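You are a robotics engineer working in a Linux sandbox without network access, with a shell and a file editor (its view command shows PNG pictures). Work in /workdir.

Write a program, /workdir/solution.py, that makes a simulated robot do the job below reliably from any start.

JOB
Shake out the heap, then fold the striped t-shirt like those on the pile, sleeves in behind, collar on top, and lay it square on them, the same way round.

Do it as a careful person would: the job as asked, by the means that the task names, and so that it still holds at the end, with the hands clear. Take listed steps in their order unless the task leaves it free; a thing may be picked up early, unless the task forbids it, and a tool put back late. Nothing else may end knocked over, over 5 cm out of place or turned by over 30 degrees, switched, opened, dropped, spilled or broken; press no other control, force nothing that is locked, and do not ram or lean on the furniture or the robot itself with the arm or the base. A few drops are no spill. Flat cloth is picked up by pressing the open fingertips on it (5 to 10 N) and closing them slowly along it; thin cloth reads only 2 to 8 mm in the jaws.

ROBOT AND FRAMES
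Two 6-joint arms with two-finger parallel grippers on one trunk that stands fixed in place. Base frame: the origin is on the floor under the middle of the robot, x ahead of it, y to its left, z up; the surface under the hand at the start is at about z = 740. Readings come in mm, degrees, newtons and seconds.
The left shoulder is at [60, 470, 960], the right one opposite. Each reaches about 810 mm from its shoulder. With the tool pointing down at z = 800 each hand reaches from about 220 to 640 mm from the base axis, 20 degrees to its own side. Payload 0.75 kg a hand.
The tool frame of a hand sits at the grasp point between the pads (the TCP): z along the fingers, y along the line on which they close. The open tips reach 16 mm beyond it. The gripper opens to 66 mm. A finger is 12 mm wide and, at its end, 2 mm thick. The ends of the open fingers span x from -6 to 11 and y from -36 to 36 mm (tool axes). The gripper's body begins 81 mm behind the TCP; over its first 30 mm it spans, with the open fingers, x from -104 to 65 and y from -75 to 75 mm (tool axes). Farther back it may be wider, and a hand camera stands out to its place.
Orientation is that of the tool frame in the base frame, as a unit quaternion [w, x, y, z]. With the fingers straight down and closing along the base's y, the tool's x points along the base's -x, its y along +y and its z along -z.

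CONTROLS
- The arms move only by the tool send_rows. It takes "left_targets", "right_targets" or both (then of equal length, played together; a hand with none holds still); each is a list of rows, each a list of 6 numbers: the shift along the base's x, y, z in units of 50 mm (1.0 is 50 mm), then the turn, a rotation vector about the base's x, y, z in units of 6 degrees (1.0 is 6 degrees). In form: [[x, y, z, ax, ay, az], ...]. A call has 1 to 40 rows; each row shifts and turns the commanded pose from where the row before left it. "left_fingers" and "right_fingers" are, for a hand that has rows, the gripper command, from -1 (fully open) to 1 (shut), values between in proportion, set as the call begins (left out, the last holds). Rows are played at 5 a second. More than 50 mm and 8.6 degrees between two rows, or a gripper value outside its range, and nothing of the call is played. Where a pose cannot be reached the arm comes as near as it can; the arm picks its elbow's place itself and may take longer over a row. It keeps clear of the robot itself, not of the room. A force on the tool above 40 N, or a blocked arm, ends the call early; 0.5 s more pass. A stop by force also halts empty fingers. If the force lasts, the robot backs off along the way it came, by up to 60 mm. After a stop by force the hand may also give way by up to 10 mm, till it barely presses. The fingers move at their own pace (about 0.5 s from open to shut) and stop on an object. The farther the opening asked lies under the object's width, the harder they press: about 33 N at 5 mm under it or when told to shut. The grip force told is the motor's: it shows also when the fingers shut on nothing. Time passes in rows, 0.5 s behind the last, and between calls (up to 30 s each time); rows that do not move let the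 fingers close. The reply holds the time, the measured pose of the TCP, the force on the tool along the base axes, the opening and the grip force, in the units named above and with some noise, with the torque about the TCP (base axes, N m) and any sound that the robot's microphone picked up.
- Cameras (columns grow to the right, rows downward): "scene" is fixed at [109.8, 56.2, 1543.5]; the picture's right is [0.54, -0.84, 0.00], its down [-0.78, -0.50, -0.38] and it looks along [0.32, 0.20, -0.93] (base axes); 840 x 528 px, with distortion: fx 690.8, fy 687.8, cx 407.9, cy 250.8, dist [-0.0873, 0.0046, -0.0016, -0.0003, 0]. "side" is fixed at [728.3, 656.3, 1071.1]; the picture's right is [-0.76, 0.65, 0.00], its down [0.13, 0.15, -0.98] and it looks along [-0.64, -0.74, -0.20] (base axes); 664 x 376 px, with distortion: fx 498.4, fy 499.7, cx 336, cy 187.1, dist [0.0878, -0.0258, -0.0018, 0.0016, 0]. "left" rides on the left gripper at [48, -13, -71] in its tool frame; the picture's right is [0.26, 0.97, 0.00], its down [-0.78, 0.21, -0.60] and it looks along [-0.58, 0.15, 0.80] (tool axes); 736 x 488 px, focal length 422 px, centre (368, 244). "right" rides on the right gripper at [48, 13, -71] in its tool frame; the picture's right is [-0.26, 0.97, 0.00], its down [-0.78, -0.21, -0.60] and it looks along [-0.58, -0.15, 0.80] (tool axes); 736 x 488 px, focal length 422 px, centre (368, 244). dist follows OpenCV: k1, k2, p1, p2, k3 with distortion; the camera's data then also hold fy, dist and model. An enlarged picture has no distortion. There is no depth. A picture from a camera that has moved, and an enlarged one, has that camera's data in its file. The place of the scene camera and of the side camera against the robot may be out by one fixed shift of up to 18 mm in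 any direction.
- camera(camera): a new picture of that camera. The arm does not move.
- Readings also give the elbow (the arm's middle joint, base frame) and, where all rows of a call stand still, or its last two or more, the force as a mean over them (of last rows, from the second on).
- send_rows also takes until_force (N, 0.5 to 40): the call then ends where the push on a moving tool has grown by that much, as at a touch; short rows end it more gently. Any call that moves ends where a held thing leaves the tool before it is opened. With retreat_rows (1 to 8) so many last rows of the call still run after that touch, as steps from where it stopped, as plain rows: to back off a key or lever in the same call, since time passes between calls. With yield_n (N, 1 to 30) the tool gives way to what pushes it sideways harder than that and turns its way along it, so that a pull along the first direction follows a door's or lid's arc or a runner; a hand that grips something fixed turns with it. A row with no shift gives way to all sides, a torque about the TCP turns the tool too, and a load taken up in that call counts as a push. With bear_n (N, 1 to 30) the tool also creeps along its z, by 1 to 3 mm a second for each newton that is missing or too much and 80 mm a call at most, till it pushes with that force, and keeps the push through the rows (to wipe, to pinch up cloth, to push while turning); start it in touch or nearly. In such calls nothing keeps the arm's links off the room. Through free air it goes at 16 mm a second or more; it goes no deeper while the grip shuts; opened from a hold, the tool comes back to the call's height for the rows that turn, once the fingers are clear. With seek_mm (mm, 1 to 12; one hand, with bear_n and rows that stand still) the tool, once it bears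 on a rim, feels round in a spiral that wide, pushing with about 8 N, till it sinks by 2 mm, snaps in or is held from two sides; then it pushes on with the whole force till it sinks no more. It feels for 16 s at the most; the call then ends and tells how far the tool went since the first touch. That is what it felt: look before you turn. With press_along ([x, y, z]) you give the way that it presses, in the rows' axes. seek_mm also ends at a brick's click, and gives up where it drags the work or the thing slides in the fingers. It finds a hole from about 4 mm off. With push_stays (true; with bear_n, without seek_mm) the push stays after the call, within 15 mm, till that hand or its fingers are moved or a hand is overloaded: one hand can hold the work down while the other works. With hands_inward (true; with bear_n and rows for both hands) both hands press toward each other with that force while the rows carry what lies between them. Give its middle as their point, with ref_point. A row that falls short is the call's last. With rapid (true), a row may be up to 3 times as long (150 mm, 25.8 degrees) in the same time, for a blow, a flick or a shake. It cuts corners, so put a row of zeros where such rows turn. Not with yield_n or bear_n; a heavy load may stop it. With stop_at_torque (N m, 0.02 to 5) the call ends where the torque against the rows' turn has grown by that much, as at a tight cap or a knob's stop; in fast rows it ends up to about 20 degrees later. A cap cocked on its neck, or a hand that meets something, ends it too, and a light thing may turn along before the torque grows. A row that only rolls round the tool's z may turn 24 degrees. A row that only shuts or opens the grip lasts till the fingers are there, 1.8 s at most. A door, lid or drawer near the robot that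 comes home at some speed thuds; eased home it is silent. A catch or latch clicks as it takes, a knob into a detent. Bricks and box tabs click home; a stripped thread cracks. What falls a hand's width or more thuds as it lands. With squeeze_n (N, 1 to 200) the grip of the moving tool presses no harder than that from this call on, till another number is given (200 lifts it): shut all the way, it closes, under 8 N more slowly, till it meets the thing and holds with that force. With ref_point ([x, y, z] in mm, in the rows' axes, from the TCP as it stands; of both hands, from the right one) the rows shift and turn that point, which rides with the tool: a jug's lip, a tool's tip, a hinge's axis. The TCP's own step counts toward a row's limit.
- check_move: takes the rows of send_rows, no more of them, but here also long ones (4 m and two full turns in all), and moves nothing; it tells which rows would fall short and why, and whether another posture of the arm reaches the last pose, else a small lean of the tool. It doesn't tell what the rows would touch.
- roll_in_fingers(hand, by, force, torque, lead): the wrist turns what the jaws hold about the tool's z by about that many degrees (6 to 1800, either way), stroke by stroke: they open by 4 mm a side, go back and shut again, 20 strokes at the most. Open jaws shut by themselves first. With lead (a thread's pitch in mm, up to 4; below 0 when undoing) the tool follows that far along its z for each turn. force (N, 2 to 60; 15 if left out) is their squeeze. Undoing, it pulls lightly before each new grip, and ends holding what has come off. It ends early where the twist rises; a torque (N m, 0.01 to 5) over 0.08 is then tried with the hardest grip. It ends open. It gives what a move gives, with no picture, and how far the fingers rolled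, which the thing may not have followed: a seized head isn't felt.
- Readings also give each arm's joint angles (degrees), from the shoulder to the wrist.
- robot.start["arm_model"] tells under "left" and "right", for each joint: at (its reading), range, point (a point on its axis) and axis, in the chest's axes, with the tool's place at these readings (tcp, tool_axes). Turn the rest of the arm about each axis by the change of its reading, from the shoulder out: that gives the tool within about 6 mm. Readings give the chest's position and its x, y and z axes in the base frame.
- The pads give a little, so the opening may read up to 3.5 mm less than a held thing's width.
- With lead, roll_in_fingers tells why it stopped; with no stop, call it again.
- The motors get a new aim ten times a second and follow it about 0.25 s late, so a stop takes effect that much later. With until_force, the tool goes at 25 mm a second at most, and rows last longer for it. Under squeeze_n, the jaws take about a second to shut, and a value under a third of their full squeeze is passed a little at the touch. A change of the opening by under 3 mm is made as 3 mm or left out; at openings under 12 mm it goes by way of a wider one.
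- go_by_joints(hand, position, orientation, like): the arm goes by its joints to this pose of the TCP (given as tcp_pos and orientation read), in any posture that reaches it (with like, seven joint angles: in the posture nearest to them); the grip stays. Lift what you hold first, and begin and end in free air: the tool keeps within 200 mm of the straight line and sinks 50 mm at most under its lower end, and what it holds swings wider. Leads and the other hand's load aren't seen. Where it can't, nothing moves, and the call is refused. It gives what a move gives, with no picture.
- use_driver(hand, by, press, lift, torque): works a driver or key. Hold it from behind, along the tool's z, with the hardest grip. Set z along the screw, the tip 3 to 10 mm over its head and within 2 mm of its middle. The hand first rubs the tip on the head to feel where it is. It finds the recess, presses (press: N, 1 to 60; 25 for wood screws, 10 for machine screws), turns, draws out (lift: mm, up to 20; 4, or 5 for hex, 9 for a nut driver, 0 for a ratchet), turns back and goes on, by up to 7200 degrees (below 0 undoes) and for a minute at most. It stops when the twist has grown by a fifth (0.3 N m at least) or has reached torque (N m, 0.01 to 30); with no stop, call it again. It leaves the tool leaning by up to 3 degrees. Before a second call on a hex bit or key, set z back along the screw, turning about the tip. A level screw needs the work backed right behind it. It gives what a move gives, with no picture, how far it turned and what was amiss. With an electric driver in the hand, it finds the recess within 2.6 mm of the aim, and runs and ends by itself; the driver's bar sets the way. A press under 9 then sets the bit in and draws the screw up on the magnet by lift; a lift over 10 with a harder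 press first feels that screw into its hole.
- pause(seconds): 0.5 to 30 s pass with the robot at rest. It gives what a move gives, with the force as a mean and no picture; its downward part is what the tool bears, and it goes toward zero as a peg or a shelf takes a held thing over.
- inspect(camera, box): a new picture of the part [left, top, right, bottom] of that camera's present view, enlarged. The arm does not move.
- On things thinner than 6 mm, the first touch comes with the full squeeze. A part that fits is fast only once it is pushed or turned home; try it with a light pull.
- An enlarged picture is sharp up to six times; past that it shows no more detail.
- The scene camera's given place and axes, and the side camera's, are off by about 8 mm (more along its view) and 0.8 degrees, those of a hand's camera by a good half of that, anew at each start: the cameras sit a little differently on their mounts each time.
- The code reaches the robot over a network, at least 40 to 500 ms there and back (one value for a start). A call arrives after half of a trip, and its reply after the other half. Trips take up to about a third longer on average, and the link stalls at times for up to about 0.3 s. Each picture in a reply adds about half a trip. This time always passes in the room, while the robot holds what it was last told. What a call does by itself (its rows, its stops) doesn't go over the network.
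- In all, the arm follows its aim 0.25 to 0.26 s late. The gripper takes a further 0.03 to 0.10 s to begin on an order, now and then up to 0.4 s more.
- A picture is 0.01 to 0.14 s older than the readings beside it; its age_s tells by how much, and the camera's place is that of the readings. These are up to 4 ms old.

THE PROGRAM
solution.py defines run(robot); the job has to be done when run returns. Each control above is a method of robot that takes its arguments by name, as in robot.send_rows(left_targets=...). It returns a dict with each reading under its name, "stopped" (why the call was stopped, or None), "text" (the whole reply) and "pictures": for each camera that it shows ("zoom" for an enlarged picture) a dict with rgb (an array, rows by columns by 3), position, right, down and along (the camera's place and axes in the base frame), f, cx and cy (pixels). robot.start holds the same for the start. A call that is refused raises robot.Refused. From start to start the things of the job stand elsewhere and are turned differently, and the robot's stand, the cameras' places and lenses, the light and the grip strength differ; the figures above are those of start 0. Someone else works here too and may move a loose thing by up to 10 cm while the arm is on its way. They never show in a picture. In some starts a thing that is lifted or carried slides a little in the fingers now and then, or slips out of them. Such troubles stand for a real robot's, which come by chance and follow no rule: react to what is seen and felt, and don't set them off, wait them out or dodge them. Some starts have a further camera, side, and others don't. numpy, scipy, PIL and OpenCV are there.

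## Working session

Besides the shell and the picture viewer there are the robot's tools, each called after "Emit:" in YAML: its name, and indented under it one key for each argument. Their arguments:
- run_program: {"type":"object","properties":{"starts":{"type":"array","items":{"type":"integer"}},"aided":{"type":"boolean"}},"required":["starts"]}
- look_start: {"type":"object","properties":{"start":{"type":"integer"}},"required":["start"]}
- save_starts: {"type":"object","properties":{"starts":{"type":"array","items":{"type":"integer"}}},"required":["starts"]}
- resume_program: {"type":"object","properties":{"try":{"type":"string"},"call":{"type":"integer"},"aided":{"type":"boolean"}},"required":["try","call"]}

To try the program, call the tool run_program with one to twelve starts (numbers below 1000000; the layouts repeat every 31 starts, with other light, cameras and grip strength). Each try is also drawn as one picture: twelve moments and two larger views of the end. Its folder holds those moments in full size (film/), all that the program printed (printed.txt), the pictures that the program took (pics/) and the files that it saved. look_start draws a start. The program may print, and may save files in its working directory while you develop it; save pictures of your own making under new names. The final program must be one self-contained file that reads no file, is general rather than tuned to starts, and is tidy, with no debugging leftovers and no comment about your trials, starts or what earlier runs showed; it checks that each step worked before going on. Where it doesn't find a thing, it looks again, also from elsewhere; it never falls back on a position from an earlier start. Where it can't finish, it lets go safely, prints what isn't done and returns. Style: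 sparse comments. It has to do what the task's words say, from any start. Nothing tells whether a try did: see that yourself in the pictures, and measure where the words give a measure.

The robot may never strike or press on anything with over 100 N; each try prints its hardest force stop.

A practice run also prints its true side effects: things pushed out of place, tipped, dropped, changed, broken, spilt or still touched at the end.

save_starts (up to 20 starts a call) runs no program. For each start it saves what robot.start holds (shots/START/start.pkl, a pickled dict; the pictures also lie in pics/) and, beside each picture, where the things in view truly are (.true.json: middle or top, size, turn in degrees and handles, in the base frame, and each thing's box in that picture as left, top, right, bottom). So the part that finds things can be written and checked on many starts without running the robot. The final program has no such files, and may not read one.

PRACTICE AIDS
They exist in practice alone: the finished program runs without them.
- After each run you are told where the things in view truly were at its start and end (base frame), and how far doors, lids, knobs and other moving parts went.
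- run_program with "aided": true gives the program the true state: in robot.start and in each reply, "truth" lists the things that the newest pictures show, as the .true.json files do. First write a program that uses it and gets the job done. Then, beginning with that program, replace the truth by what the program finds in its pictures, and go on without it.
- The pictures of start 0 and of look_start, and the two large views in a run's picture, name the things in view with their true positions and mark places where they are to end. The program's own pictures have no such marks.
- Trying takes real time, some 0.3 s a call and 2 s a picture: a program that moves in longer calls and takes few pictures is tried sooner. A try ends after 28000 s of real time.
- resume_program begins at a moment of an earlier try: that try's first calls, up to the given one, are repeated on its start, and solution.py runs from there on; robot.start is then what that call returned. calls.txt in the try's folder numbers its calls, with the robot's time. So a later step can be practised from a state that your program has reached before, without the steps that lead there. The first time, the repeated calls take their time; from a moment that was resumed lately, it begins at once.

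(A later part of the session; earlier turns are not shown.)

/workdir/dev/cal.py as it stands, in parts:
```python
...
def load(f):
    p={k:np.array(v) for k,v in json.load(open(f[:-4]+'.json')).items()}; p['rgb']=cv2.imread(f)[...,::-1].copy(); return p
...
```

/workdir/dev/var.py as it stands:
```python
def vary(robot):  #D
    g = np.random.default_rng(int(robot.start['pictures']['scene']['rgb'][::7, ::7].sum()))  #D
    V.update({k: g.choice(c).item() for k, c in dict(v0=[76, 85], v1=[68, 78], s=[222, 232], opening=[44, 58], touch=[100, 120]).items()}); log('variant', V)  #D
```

View /workdir/view/m.jpg

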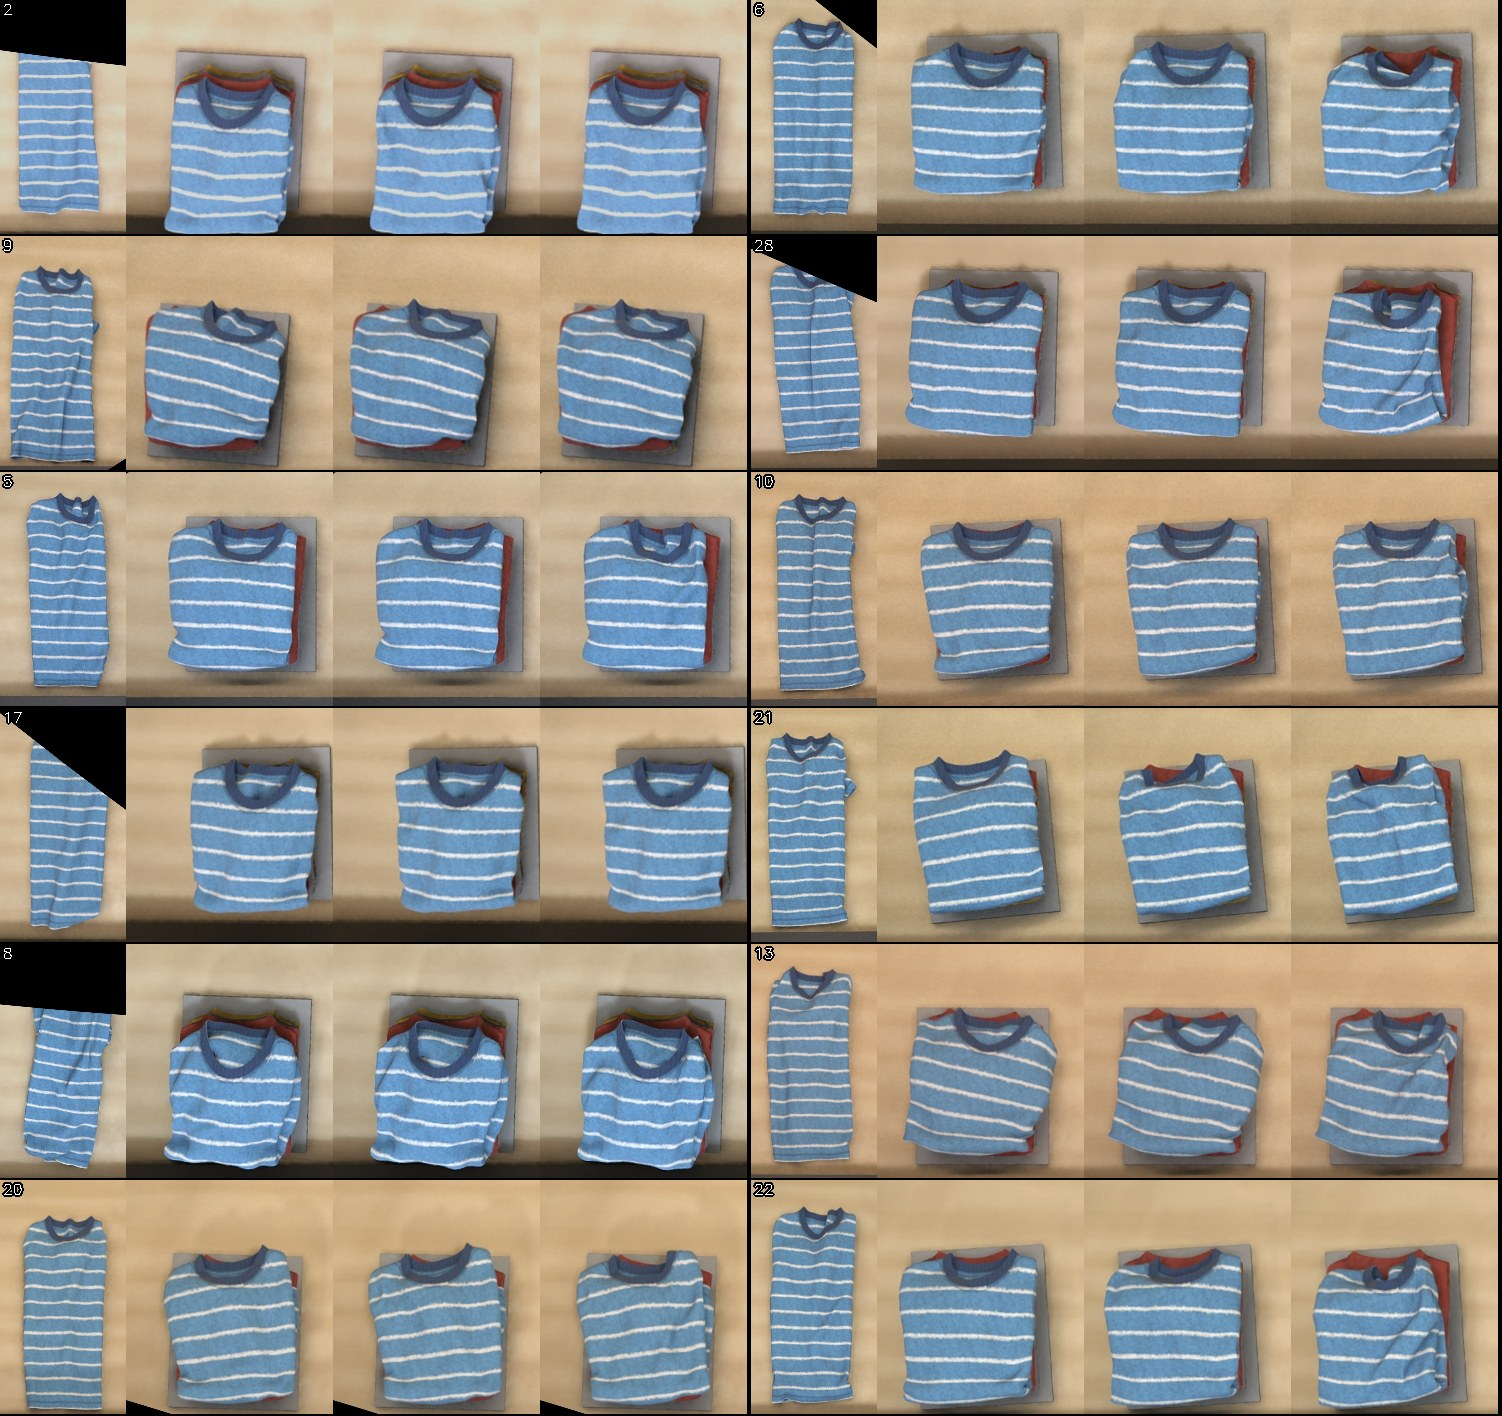

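```bash
cd /workdir
python3 - <<'E'
import json,glob
for t in json.load(open('shots/0/pics/000_scene.true.json'))['things']:
    if 'shirt' in t['name']: print(t)
E
ls runs/023_start2/pics | tail -8; for s in 2 6 9 28 5 10 17 21 8 13 20 22; do echo == $s; grep -E '^  (pile|shift)' runs/023_start$s/log.txt | sed -n '1p;$p' | cut -c1-120 | tr '\n' ' '; echo;  grep -A2 -E '^bundle' runs/023_start$s/log.txt | grep 'hem '; done; grep -h TROUBLE runs/023*/log.txt
```

```text
{'name': 'striped t-shirt', 'centre': [434.0, 156.0, 772.0], 'corners': [[352.0, 234.0, 744.0], [445.0, 29.0, 748.0], [516.0, 85.0, 742.0], [394.0, 272.0, 743.0]], 'top_z': 851.0, 'own_corners': [[356.0, 174.0, 741.0], [428.0, 161.0, 741.0], [453.0, 47.0, 741.0], [403.0, 246.0, 741.0]], 'lies_open': 0.21, 'neck': [507.0, 110.0, 745.0], 'box': [362, 168, 555, 312]}
{'name': 'folded red t-shirt', 'centre': [388.0, 506.0, 801.0], 'size': [189.0, 229.0, 21.0], 'yaw': -84.0, 'tilt': 0, 'foot_top_z': [790.0, 811.0], 'box': [100, 39, 301, 213]}
{'name': 'folded grey t-shirt', 'centre': [395.0, 507.0, 780.0], 'size': [189.0, 229.0, 21.0], 'yaw': -83.0, 'tilt': 0, 'foot_top_z': [767.0, 792.0], 'box': [109, 98, 304, 221]}
{'name': 'folded yellow t-shirt', 'centre': [391.0, 507.0, 759.0], 'size': [189.0, 229.0, 21.0], 'yaw': -85.0, 'tilt': 0, 'foot_top_z': [749.0, 770.0], 'box': [129, 107, 306, 225]}
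{'name': 't-shirt board', 'centre': [392.0, 506.0, 744.0], 'size': [215.0, 255.0, 9.0], 'yaw': -84.0, 'tilt': 0, 'foot_top_z': [740.0, 749.0], 'box': [91, 50, 332, 253]}
101_scene.json
101_scene.png
102_side.json
102_side.png
110_scene.json
110_scene.png
111_side.json
111_side.png
== 2
  shift [  5. -14.]   pile 0.35 (304,204 @-1.9) None 
    hem [361. 225. 822.] [347. 161. 821.] slv [323. 184. 830.] [320. 241. 820.] neck [387. 192. 813.] 0.26 858.0
== 6
  shift [0. 1.]   pile 0.35 (355,217 @-3.5) None 
    hem [418. 238. 823.] [374. 176. 821.] slv [372. 192. 827.] [373. 230. 827.] neck [445. 199. 813.] 0.28 859.0
== 9
  shift [ 18. -18.]   pile 0.35 (350,227 @-1.8) ([343.0, 228.0, 801.0], -4.0) 
    hem [380. 255. 820.] [413. 181. 813.] slv [335. 139. 820.] [361. 232. 844.] neck [433. 183. 820.] 0.26 858.0
== 28
  shift [ 0. 24.]   pile 0.35 (357,247 @-4.7) ([352.0, 238.0, 801.0], -2.0) 
    hem [408. 257. 820.] [419. 220. 825.] slv [386. 249. 831.] [374. 268. 825.] neck [447. 224. 813.] 0.28 856.0
== 5
  shift [-15.   5.]   pile 0.35 (340,209 @-5.0) None 
    hem [348. 209. 820.] [382. 173. 823.] slv [339. 202. 826.] [370. 232. 833.] neck [430. 189. 820.] 0.27 859.0
== 10
  shift [-4.  9.]   pile 0.35 (349,209 @4.2) None 
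    hem [406. 224. 822.] [417. 152. 822.] slv [355. 187. 832.] [371. 181. 837.] neck [441. 199. 813.] 0.27 855.0
== 17
  shift [5. 5.]   pile 0.35 (339,189 @1.3) None 
    hem [411. 212. 827.] [384. 154. 826.] slv [354. 164. 822.] [357. 194. 830.] neck [438. 184. 821.] 0.27 862.0
== 21
  shift [-1. -6.]   pile 0.35 (353,214 @7.9) None 
    hem [361. 223. 820.] [380. 192. 815.] slv [389. 163. 820.] [360. 217. 831.] neck [454. 223. 813.] 0.27 856.0
== 8
  shift [19. 17.]   pile 0.35 (329,230 @-5.3) ([314.0, 227.0, 801.0], -2.0) 
    hem [393. 243. 816.] [369. 186. 813.] slv [349. 223. 830.] [326. 246. 838.] neck [409. 216. 820.] 0.25 863.0
== 13
  shift [  7. -14.]   pile 0.35 (337,203 @-6.6) None 
    hem [389. 230. 818.] [415. 147. 817.] slv [357. 194. 825.] [331. 230. 827.] neck [417. 183. 813.] 0.27 856.0
== 20
  shift [26.  2.]   pile 0.35 (341,208 @-0.0) None 
    hem [393. 214. 827.] [398. 154. 817.] slv [362. 193. 828.] [358. 226. 833.] neck [437. 210. 813.] 0.28 853.0
== 22
  shift [11.  3.]   pile 0.35 (331,233 @0.1) None 
    hem [370. 255. 828.] [390. 200. 822.] slv [358. 238. 827.] [340. 252. 840.] neck [417. 209. 813.] 0.27 856.0
```

```bash
cd /workdir; SC=0.5 python3 dev/show2.py 023 2,9,5,28,21,13,8,17 over:side,bundle:side 3
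```

```text
(no output)
```

View /workdir/view/m.jpg

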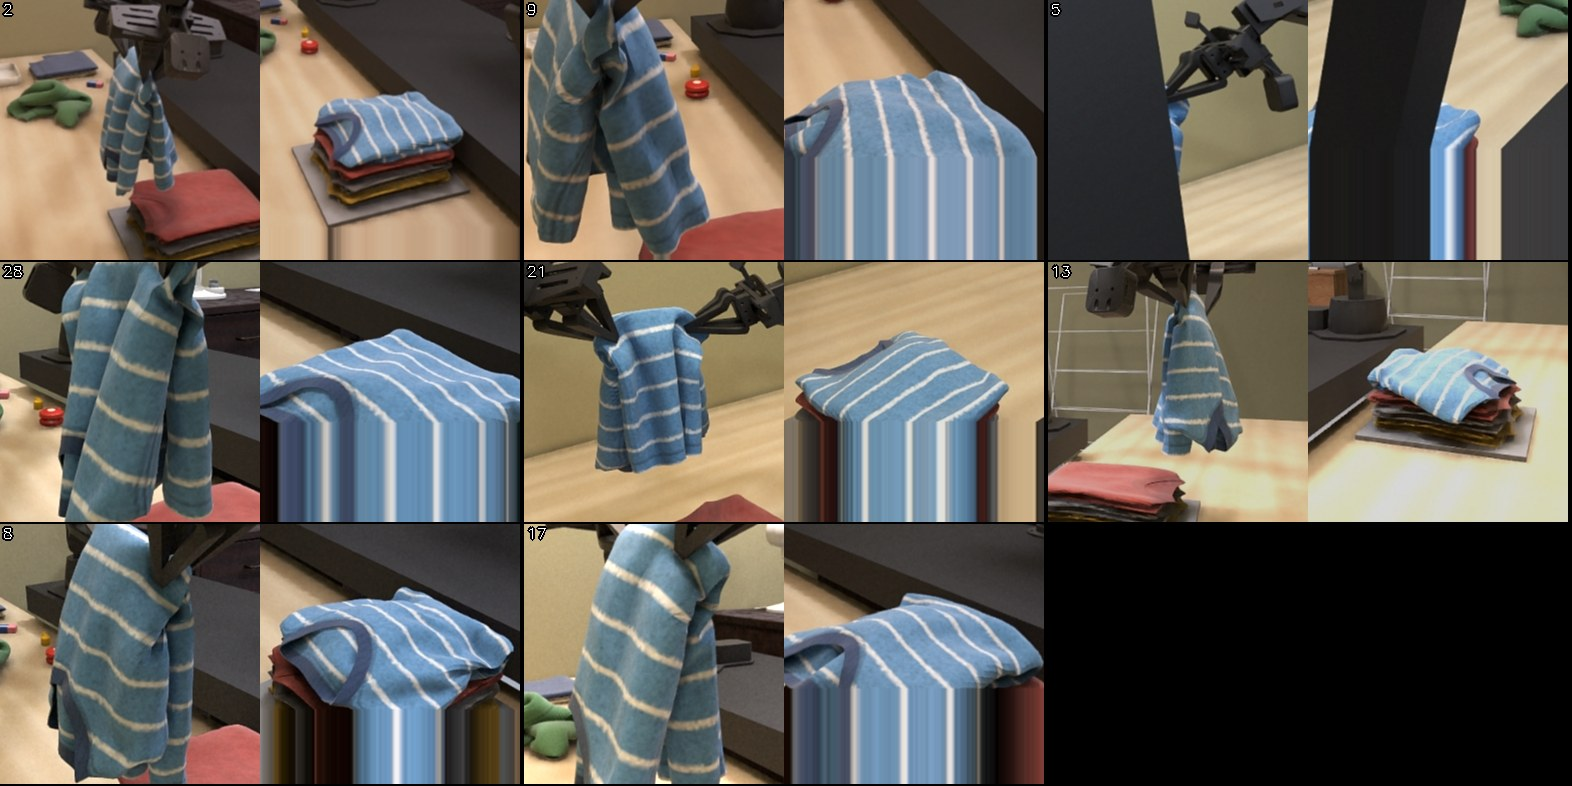

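```bash
cd /workdir; ls; ls dev; cat dev/mk.sh; wc -l dev/*.py
```

```text
__pycache__
dev
pics
runs
shots
solution.py
start0
view
base.py
cal.py
cal2.py
core.py
cov.py
e10.py
e11.py
e12.py
e2.py
e3.py
e4.py
e5.py
e6.py
e7.py
e8.py
e9.py
fake.py
fake2.py
heap.py
lay.py
mk.sh
mont.py
plate.py
prim.py
prim2.py
sheet.py
show.py
show2.py
st.py
task.py
task_017.py
tiperr.py
v3.py
v4.py
v5.py
v6.py
v7.py
var.py
vis0.py
vis1.py
vis2.py
vision.py
#!/bin/sh
# mk.sh: debug build; mk.sh final: stripped build
cd /workdir
cat dev/core.py dev/vision.py dev/task.py dev/var.py > solution.py
[ "$1" = final ] && sed -i '/  #D$/d' solution.py
python3 -m py_compile solution.py && rm -rf __pycache__
   165 dev/base.py
    23 dev/cal.py
     3 dev/cal2.py
   215 dev/core.py
    16 dev/cov.py
    81 dev/e10.py
   111 dev/e11.py
    67 dev/e12.py
   109 dev/e2.py
    84 dev/e3.py
   233 dev/e4.py
    41 dev/e5.py
   142 dev/e6.py
   176 dev/e7.py
   142 dev/e8.py
    90 dev/e9.py
    49 dev/fake.py
    93 dev/fake2.py
    11 dev/heap.py
    11 dev/lay.py
    19 dev/mont.py
    22 dev/plate.py
    56 dev/prim.py
    69 dev/prim2.py
    20 dev/sheet.py
    35 dev/show.py
    32 dev/show2.py
    10 dev/st.py
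   393 dev/task.py
   312 dev/task_017.py
    10 dev/tiperr.py
    20 dev/v3.py
    20 dev/v4.py
    21 dev/v5.py
    24 dev/v6.py
    16 dev/v7.py
     3 dev/var.py
    19 dev/vis0.py
    16 dev/vis1.py
    22 dev/vis2.py
   112 dev/vision.py
  3113 total
```

```bash
cd /workdir; cat dev/core.py
```

```text
"""Shake out the striped t-shirt, fold it and lay it on the pile.

Lengths are mm and angles degrees, in the base frame. A pose is that of the fingertips.
"""
import time  #D
from contextlib import suppress

import cv2
import numpy as np
from scipy.optimize import least_squares, minimize
from scipy.spatial.transform import Rotation

TABLE = 740.0
HANDS = ("left", "right")
SIDE = {"left": 1.0, "right": -1.0}
UP = np.array([0.0, 0.0, 1.0])
TIP = 16.0
JAW = 66.0
PILE = (229.0, 189.0)
PILE_TOP = 811.0
GRIPPER_BODY = np.array([[x, y * k, z] for x, y in ((65, 15), (20, 75), (-20, 75), (-104, 10))
                         for k in (-1, 1) for z in (-97, -127)], float)
np.set_printoptions(suppress=True, precision=0, linewidth=200)  #D
LOG = open("log.txt", "w")  #D
def log(*a): print(*a, file=LOG, flush=True)  #D
def truth(reply, name): return next((t for t in reply.get("truth") or [] if name in t["name"]), None)  #D


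class Trouble(Exception):
    """A step did not work."""


def unit(v):
    return np.asarray(v, float) / (np.linalg.norm(v) + 1e-12)


def heading(v):
    return float(np.degrees(np.arctan2(v[1], v[0])))


def way(angle):
    return np.array([np.cos(np.radians(angle)), np.sin(np.radians(angle)), 0.0])


def wrap(angle, span=360.0):
    return (angle + span / 2) % span - span / 2


def turned(rotvec):
    return cv2.Rodrigues(np.asarray(rotvec, float))[0]


def turn_between(start, end):
    return Rotation.from_matrix(end @ start.T).as_rotvec()


class Frame:
    """A place and a heading on a level surface; call it with (ahead, left, up)."""

    def __init__(self, origin, angle, z=TABLE):
        self.origin = np.array([origin[0], origin[1], z], float)
        self.angle = float(angle)
        self.ahead, self.left = way(angle), way(angle + 90)

    def __call__(self, ahead=0.0, left=0.0, up=0.0):
        return self.origin + self.ahead * ahead + self.left * left + UP * up

    def local(self, points):
        return (np.asarray(points)[..., :2] - self.origin[:2]) @ np.array([self.ahead[:2], self.left[:2]]).T

    def __repr__(self): return f"({self.origin[0]:.0f},{self.origin[1]:.0f} @{self.angle:.1f})"  #D


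def leaned(rot, lean, toward):
    return turned(way(toward - 90) * np.radians(lean)) @ rot


def tool(yaw=0.0, lean=0.0, toward=None):
    """The tool pointing down, turned by yaw, its tip leaning toward a heading (by default the yaw)."""
    return leaned(turned(UP * np.radians(yaw)) @ np.diag([-1.0, 1.0, -1.0]), lean, yaw if toward is None else toward)


def shoulder(hand):
    return np.array([60.0, 470.0 * SIDE[hand], 960.0])


def margin(hand, tip, rot):
    """About how far a pose lies inside the arm's reach."""
    upper_arm, forearm, wrist_to_tip = 305.9, 300.0, 215.7
    wrist = tip - rot[:, 2] * wrist_to_tip - shoulder(hand)
    out, dist = np.hypot(wrist[0], wrist[1]), np.linalg.norm(wrist)
    if dist > 604:
        return 604 - dist
    cosine = (upper_arm ** 2 + dist ** 2 - forearm ** 2) / (2 * upper_arm * dist)
    tilt = np.arctan2(out, wrist[2]) - np.arccos(np.clip(cosine, -1, 1))
    elbow = upper_arm * (np.sin(tilt) * unit([wrist[0], wrist[1], 0]) + np.cos(tilt) * UP)
    bend = np.degrees(np.arccos(np.clip(unit(wrist - elbow) @ rot[:, 2], -1, 1)))
    return min(604 - dist, (81.3 - np.degrees(tilt)) * 2, (126 - bend) * 3, out - 70)


def within_reach(hand, tip, rot, need=12.0):
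    """The orientation, tipped away from the shoulder as far as reaching the point needs."""
    away = unit(tip - shoulder(hand))
    axis = unit(np.cross(rot[:, 2], away))
    most = np.arccos(np.clip(rot[:, 2] @ away, -1, 1))
    tries = (turned(axis * angle) @ rot for angle in np.arange(0, most, 0.015))
    return next((r for r in tries if margin(hand, tip, r) >= need), turned(axis * most) @ rot)


def base_gap(tip, rot):
    """How far the gripper's body stays from the robot's own base plate."""
    body = tip + GRIPPER_BODY @ rot.T
    return np.maximum(body[:, 0] - 184, body[:, 2] - 847).min()


def level_grip(hand, tip, yaw, lean=0.0, slack=30):
    """The (yaw, lean) nearest to the wanted ones that reaches the point with both fingertips level."""
    pressed, need = tip - UP * 7, np.interp(tip[0], [280, 450], [12, 22])

    def cost(option):
        rot = tool(*option)
        lack = max(0.0, need - margin(hand, tip, rot)) + max(0.0, -base_gap(pressed, rot))
        return abs(option[0] - yaw) * 1.2 + abs(option[1] - lean) + 30 * lack

    return min(((yaw + off, tilt) for off in range(-slack, slack + 1, 5) for tilt in range(-32, 33, 2)), key=cost)


class Arms:
    def __init__(self, robot):
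        self.robot = robot
        self.last = robot.start
        self.aim = {h: self.pose(h) for h in HANDS}
        self.t0 = time.time()  #D

    def pose(self, hand):
        w, x, y, z = self.last[hand + "_orientation"]
        rot = Rotation.from_quat([x, y, z, w]).as_matrix()
        return np.array(self.last[hand + "_tcp_pos"], float) + rot[:, 2] * TIP, rot

    def width(self, hand):
        return self.last[hand + "_gripper_width"]

    def _between(self, start, end, step, turn):
        """Reachable poses on the straight way between two sets of poses."""
        spin = {h: turn_between(start[h][1], end[h][1]) for h in end}
        count = max(max(np.linalg.norm(end[h][0] - start[h][0]) / step, np.degrees(np.linalg.norm(spin[h])) / turn)
                    for h in end)
        count = max(1, int(np.ceil(count - 1e-6)))
        for k in range(1, count + 1):
            yield {h: (start[h][0] + (end[h][0] - start[h][0]) * k / count, turned(spin[h] * k / count) @ start[h][1])
                   for h in end}

    def path(self, points, step=44.0, opening=None, rapid=False):
        """Go through the points, each a dict of hand: (tip, orientation); a point may carry its own step."""
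        hands = [h for h in HANDS if any(h in p for p in points)]
        turn = 24.0 if rapid else 8.0
        rows = {h: [] for h in hands}
        wanted = {h: self.aim[h] for h in hands}
        for point in points:
            goal = {h: point.get(h, wanted[h]) for h in hands}
            pace = point.get("step", step)
            for poses in self._between(wanted, goal, pace, turn):
                poses = {h: (tip, within_reach(h, tip, rot)) for h, (tip, rot) in poses.items()}
                for row in list(self._between(dict(self.aim), poses, pace, turn)):
                    for h, (tip, rot) in row.items():
                        shift = tip - rot[:, 2] * TIP - self.aim[h][0] + self.aim[h][1][:, 2] * TIP
                        rows[h].append([*shift / 50, *np.degrees(turn_between(self.aim[h][1], rot)) / 6])
                        self.aim[h] = (tip, rot)
            wanted = goal
        extra = {"rapid": True} if rapid else {}
        if opening is not None:
            extra.update({h + "_fingers": 1 - 2 * opening / JAW for h in hands})
        for first in range(0, len(rows[hands[0]]), 40):
            self._send({h: rows[h][first:first + 40] for h in hands}, **extra)

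    def move(self, poses, **how):
        self.path([poses], **how)

    def _send(self, rows, **extra):
        self._call(rows, self.robot.send_rows, **{h + "_targets": r for h, r in rows.items()}, **extra)

    def _call(self, hands, control, **arguments):
        try:
            self.last = control(**arguments)
            fault = self.last["stopped"] or ("out of reach" in self.last["text"] and "out of reach")
        except self.robot.Refused as refusal:
            fault = refusal
        if fault:
            self.say("!!")  #D
            self.aim.update({h: self.pose(h) for h in hands})
            raise Trouble(f"a move was cut short ({fault})")

    def settle(self, hand, tip, rot):
        """Go to a pose by the joints, which also clears what a stopped move left between aim and command."""
        x, y, z, w = Rotation.from_matrix(rot).as_quat()
        self._call([hand], self.robot.go_by_joints, hand=hand, position=list(tip - rot[:, 2] * TIP),
                   orientation=[w, x, y, z], like=self.last[hand + "_joint angles"])
        self.aim[hand] = (tip, rot)

    def fingers(self, hands, opening):
        self._send({h: [[0] * 6] for h in hands}, **{h + "_fingers": 1 - 2 * opening / JAW for h in hands})

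    def wait(self, hands, rows):
        self._send({h: [[0] * 6] * rows for h in hands})

    def shifted(self, hands, by):
        return {h: (self.aim[h][0] + by, self.aim[h][1]) for h in hands}

    def say(self, tag=""):  #D
        r = self.last  #D
        log(f"{tag} t={r['t']} real={time.time()-self.t0:.0f}", *[f"{h[0]}:{self.pose(h)[0]} e{self.pose(h)[0]-self.aim[h][0]} F{np.array(r[h+'_ft_force'])} w{r[h+'_gripper_width']}" for h in HANDS])  #D
        extra = [l[:170] for l in r['text'].split('\n') if not l.startswith(('t:', 'left_', 'right_', 'chest', 'left joints', 'right joints', 'stops so'))]  #D
        if extra: log('   ', extra)  #D
        s = truth(r, 'striped')  #D
        if s: log('    hem', *np.array(s['own_corners'][:2]), 'slv', *np.array(s['own_corners'][2:]), 'neck', np.array(s['neck']), s['lies_open'], s['top_z'])  #D
```

```bash
cd /workdir; cat dev/vision.py
```

```text
GRID = 2.0
SPOTS = np.dstack(np.meshgrid(np.arange(176, 780, GRID), np.arange(-620, 840, GRID), indexing="ij"))


def project(picture, points):
    """The pixels of points, and whether the picture shows them."""
    offset = points - picture["position"]
    depth = offset @ picture["along"]
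    x, y = (offset @ picture[axis] / np.maximum(depth, 1.0) for axis in ("right", "down"))
    k1, k2, p1, p2, k3 = picture.get("dist", np.zeros(5))
    r2 = x * x + y * y
    radial = 1 + r2 * (k1 + r2 * (k2 + r2 * k3))
    u = (x * radial + 2 * p1 * x * y + p2 * (r2 + 2 * x * x)) * picture["f"] + picture["cx"]
    v = (y * radial + 2 * p2 * x * y + p1 * (r2 + 2 * y * y)) * picture.get("fy", picture["f"]) + picture["cy"]
    rows, columns = picture["rgb"].shape[:2]
    return u, v, (depth > 1) & (r2 < 1.5) & (u > 1) & (u < columns - 2) & (v > 1) & (v < rows - 2)


def tints(rgb):
    """Log green-to-red, blue-to-red and brightness, relative to the table's wood."""
    level = np.log(cv2.GaussianBlur(rgb.astype(np.float32), (0, 0), 0.8) + 4)
    tint = np.dstack([level[..., 1] - level[..., 0], level[..., 2] - level[..., 0], level.mean(axis=2)])
    some = tint[::4, ::4].reshape(-1, 3)
    warm = some[(some[:, 0] > -0.5) & (some[:, 0] < 0) & (some[:, 1] < some[:, 0] - 0.07) & (some[:, 2] > 4.2)]
    if len(warm) < 200:
        raise Trouble("the table does not show in the picture")
    return tint - np.median(warm[warm[:, 2] >= np.median(warm[:, 2])], axis=0)


def morph(mask, operation, size):
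    disc = cv2.getStructuringElement(cv2.MORPH_ELLIPSE, (int(size / GRID) | 1,) * 2)
    return cv2.morphologyEx(mask.astype(np.uint8), operation, disc) > 0


def blobs(mask, least):
    """The connected parts of a mask with at least this area, largest first."""
    _, labels, stats, _ = cv2.connectedComponentsWithStats(mask.astype(np.uint8))
    order = 1 + np.argsort(-stats[1:, cv2.CC_STAT_AREA])
    return [labels == k for k in order if stats[k, cv2.CC_STAT_AREA] * GRID ** 2 >= least]


def extreme(points, direction, band=5.0):
    """The middle of the points that lie farthest along a direction."""
    reach = points @ unit(direction[:2])
    return on_table(points[reach > reach.max() - band].mean(axis=0))


def on_table(point):
    return np.array([point[0], point[1], TABLE], float)


class View:
    """A picture laid onto a level plane, with a mask for each kind of thing."""

    def __init__(self, picture, z, shift=(0.0, 0.0)):
        u, v, self.inside = project(picture, np.dstack([SPOTS - shift, np.full(SPOTS.shape[:2], z)]))
        tint = cv2.remap(tints(picture["rgb"]), u.astype(np.float32), v.astype(np.float32), cv2.INTER_LINEAR)
        green, blue, self.light = np.moveaxis(tint, 2, 0)
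        cloth = self.inside & (green > 0.15) & ((blue > 0.55) & (self.light > -1.0) | (blue > 0.78) & (self.light > -2.2))
        self.shirt = morph(morph(morph(cloth, cv2.MORPH_OPEN, 4), cv2.MORPH_CLOSE, 20), cv2.MORPH_OPEN, 6)
        self.red = self.inside & (green < -0.33) & (self.light > -1.8)
        self.green = self.inside & (green > 0.25) & (blue < green * 0.9) & (self.light > -1.8)
        self.known = self.inside & (self.shirt | self.red | self.green | (self.light > -1.0))
        self.tint = tint  #D

    def largest(self, mask, name, least=6000):
        found = blobs(mask, least)
        if not found:
            raise Trouble(f"the {name} is not in sight")
        return found[0]

    def shows(self, point):
        """Whether the surroundings of a point can be seen."""
        near = np.linalg.norm(SPOTS - point[:2], axis=2) < 6
        return near.any() and self.known[near].all()


def far_ends(points):
    """The two points that lie farthest apart, by the hand on whose side they are."""
    hull = cv2.convexHull(points.astype(np.float32))[:, 0]
    gaps = np.linalg.norm(hull[:, None] - hull, axis=2)
    right, left = sorted(hull[list(np.unravel_index(gaps.argmax(), gaps.shape))], key=lambda p: p[1])
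    return {"left": on_table(left), "right": on_table(right)}


def edges(points, frame, stations):
    """The (left, right) edges of an outline at distances along a frame; NaN where it has none."""
    ahead, left = frame.local(points).T
    cuts = [left[abs(ahead - station) < 4] for station in stations]
    return np.array([(cut.max() + 1, cut.min() - 1) if len(cut) else (np.nan, np.nan) for cut in cuts])


def fit_top(view, mask, angle=None):
    """The frame of the pile's rectangular top, of which a part may be hidden; its angle may be known."""
    rim = view.known & morph(mask, cv2.MORPH_GRADIENT, 14)
    points, sign = SPOTS[rim], np.where(mask[rim], 1.0, -1.0)
    half = np.array(PILE) / 2 - (3, 1)

    def misfit(pose):
        return -sign @ np.tanh((half - abs(Frame(pose, pose[2]).local(points))).min(axis=1) / 3)

    guesses = []
    for turn in range(-44, 45, 4) if angle is None else [angle]:
        axes = Frame((0, 0), turn)
        low, high = np.percentile(axes.local(points[sign > 0]), [1, 99], axis=0)
        guesses += [(*axes(ahead, left)[:2], turn) for ahead in (low[0] + half[0], high[0] - half[0])
                    for left in (low[1] + half[1], high[1] - half[1])]
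    simplex = min(guesses, key=misfit) + np.vstack([np.zeros(3), np.diag([5.0, 5.0, 3.0 * (angle is None)])])
    pose = minimize(misfit, simplex[0], method="Nelder-Mead", options={"initial_simplex": simplex, "xatol": 0.2}).x
    return Frame(pose, pose[2], PILE_TOP)
```

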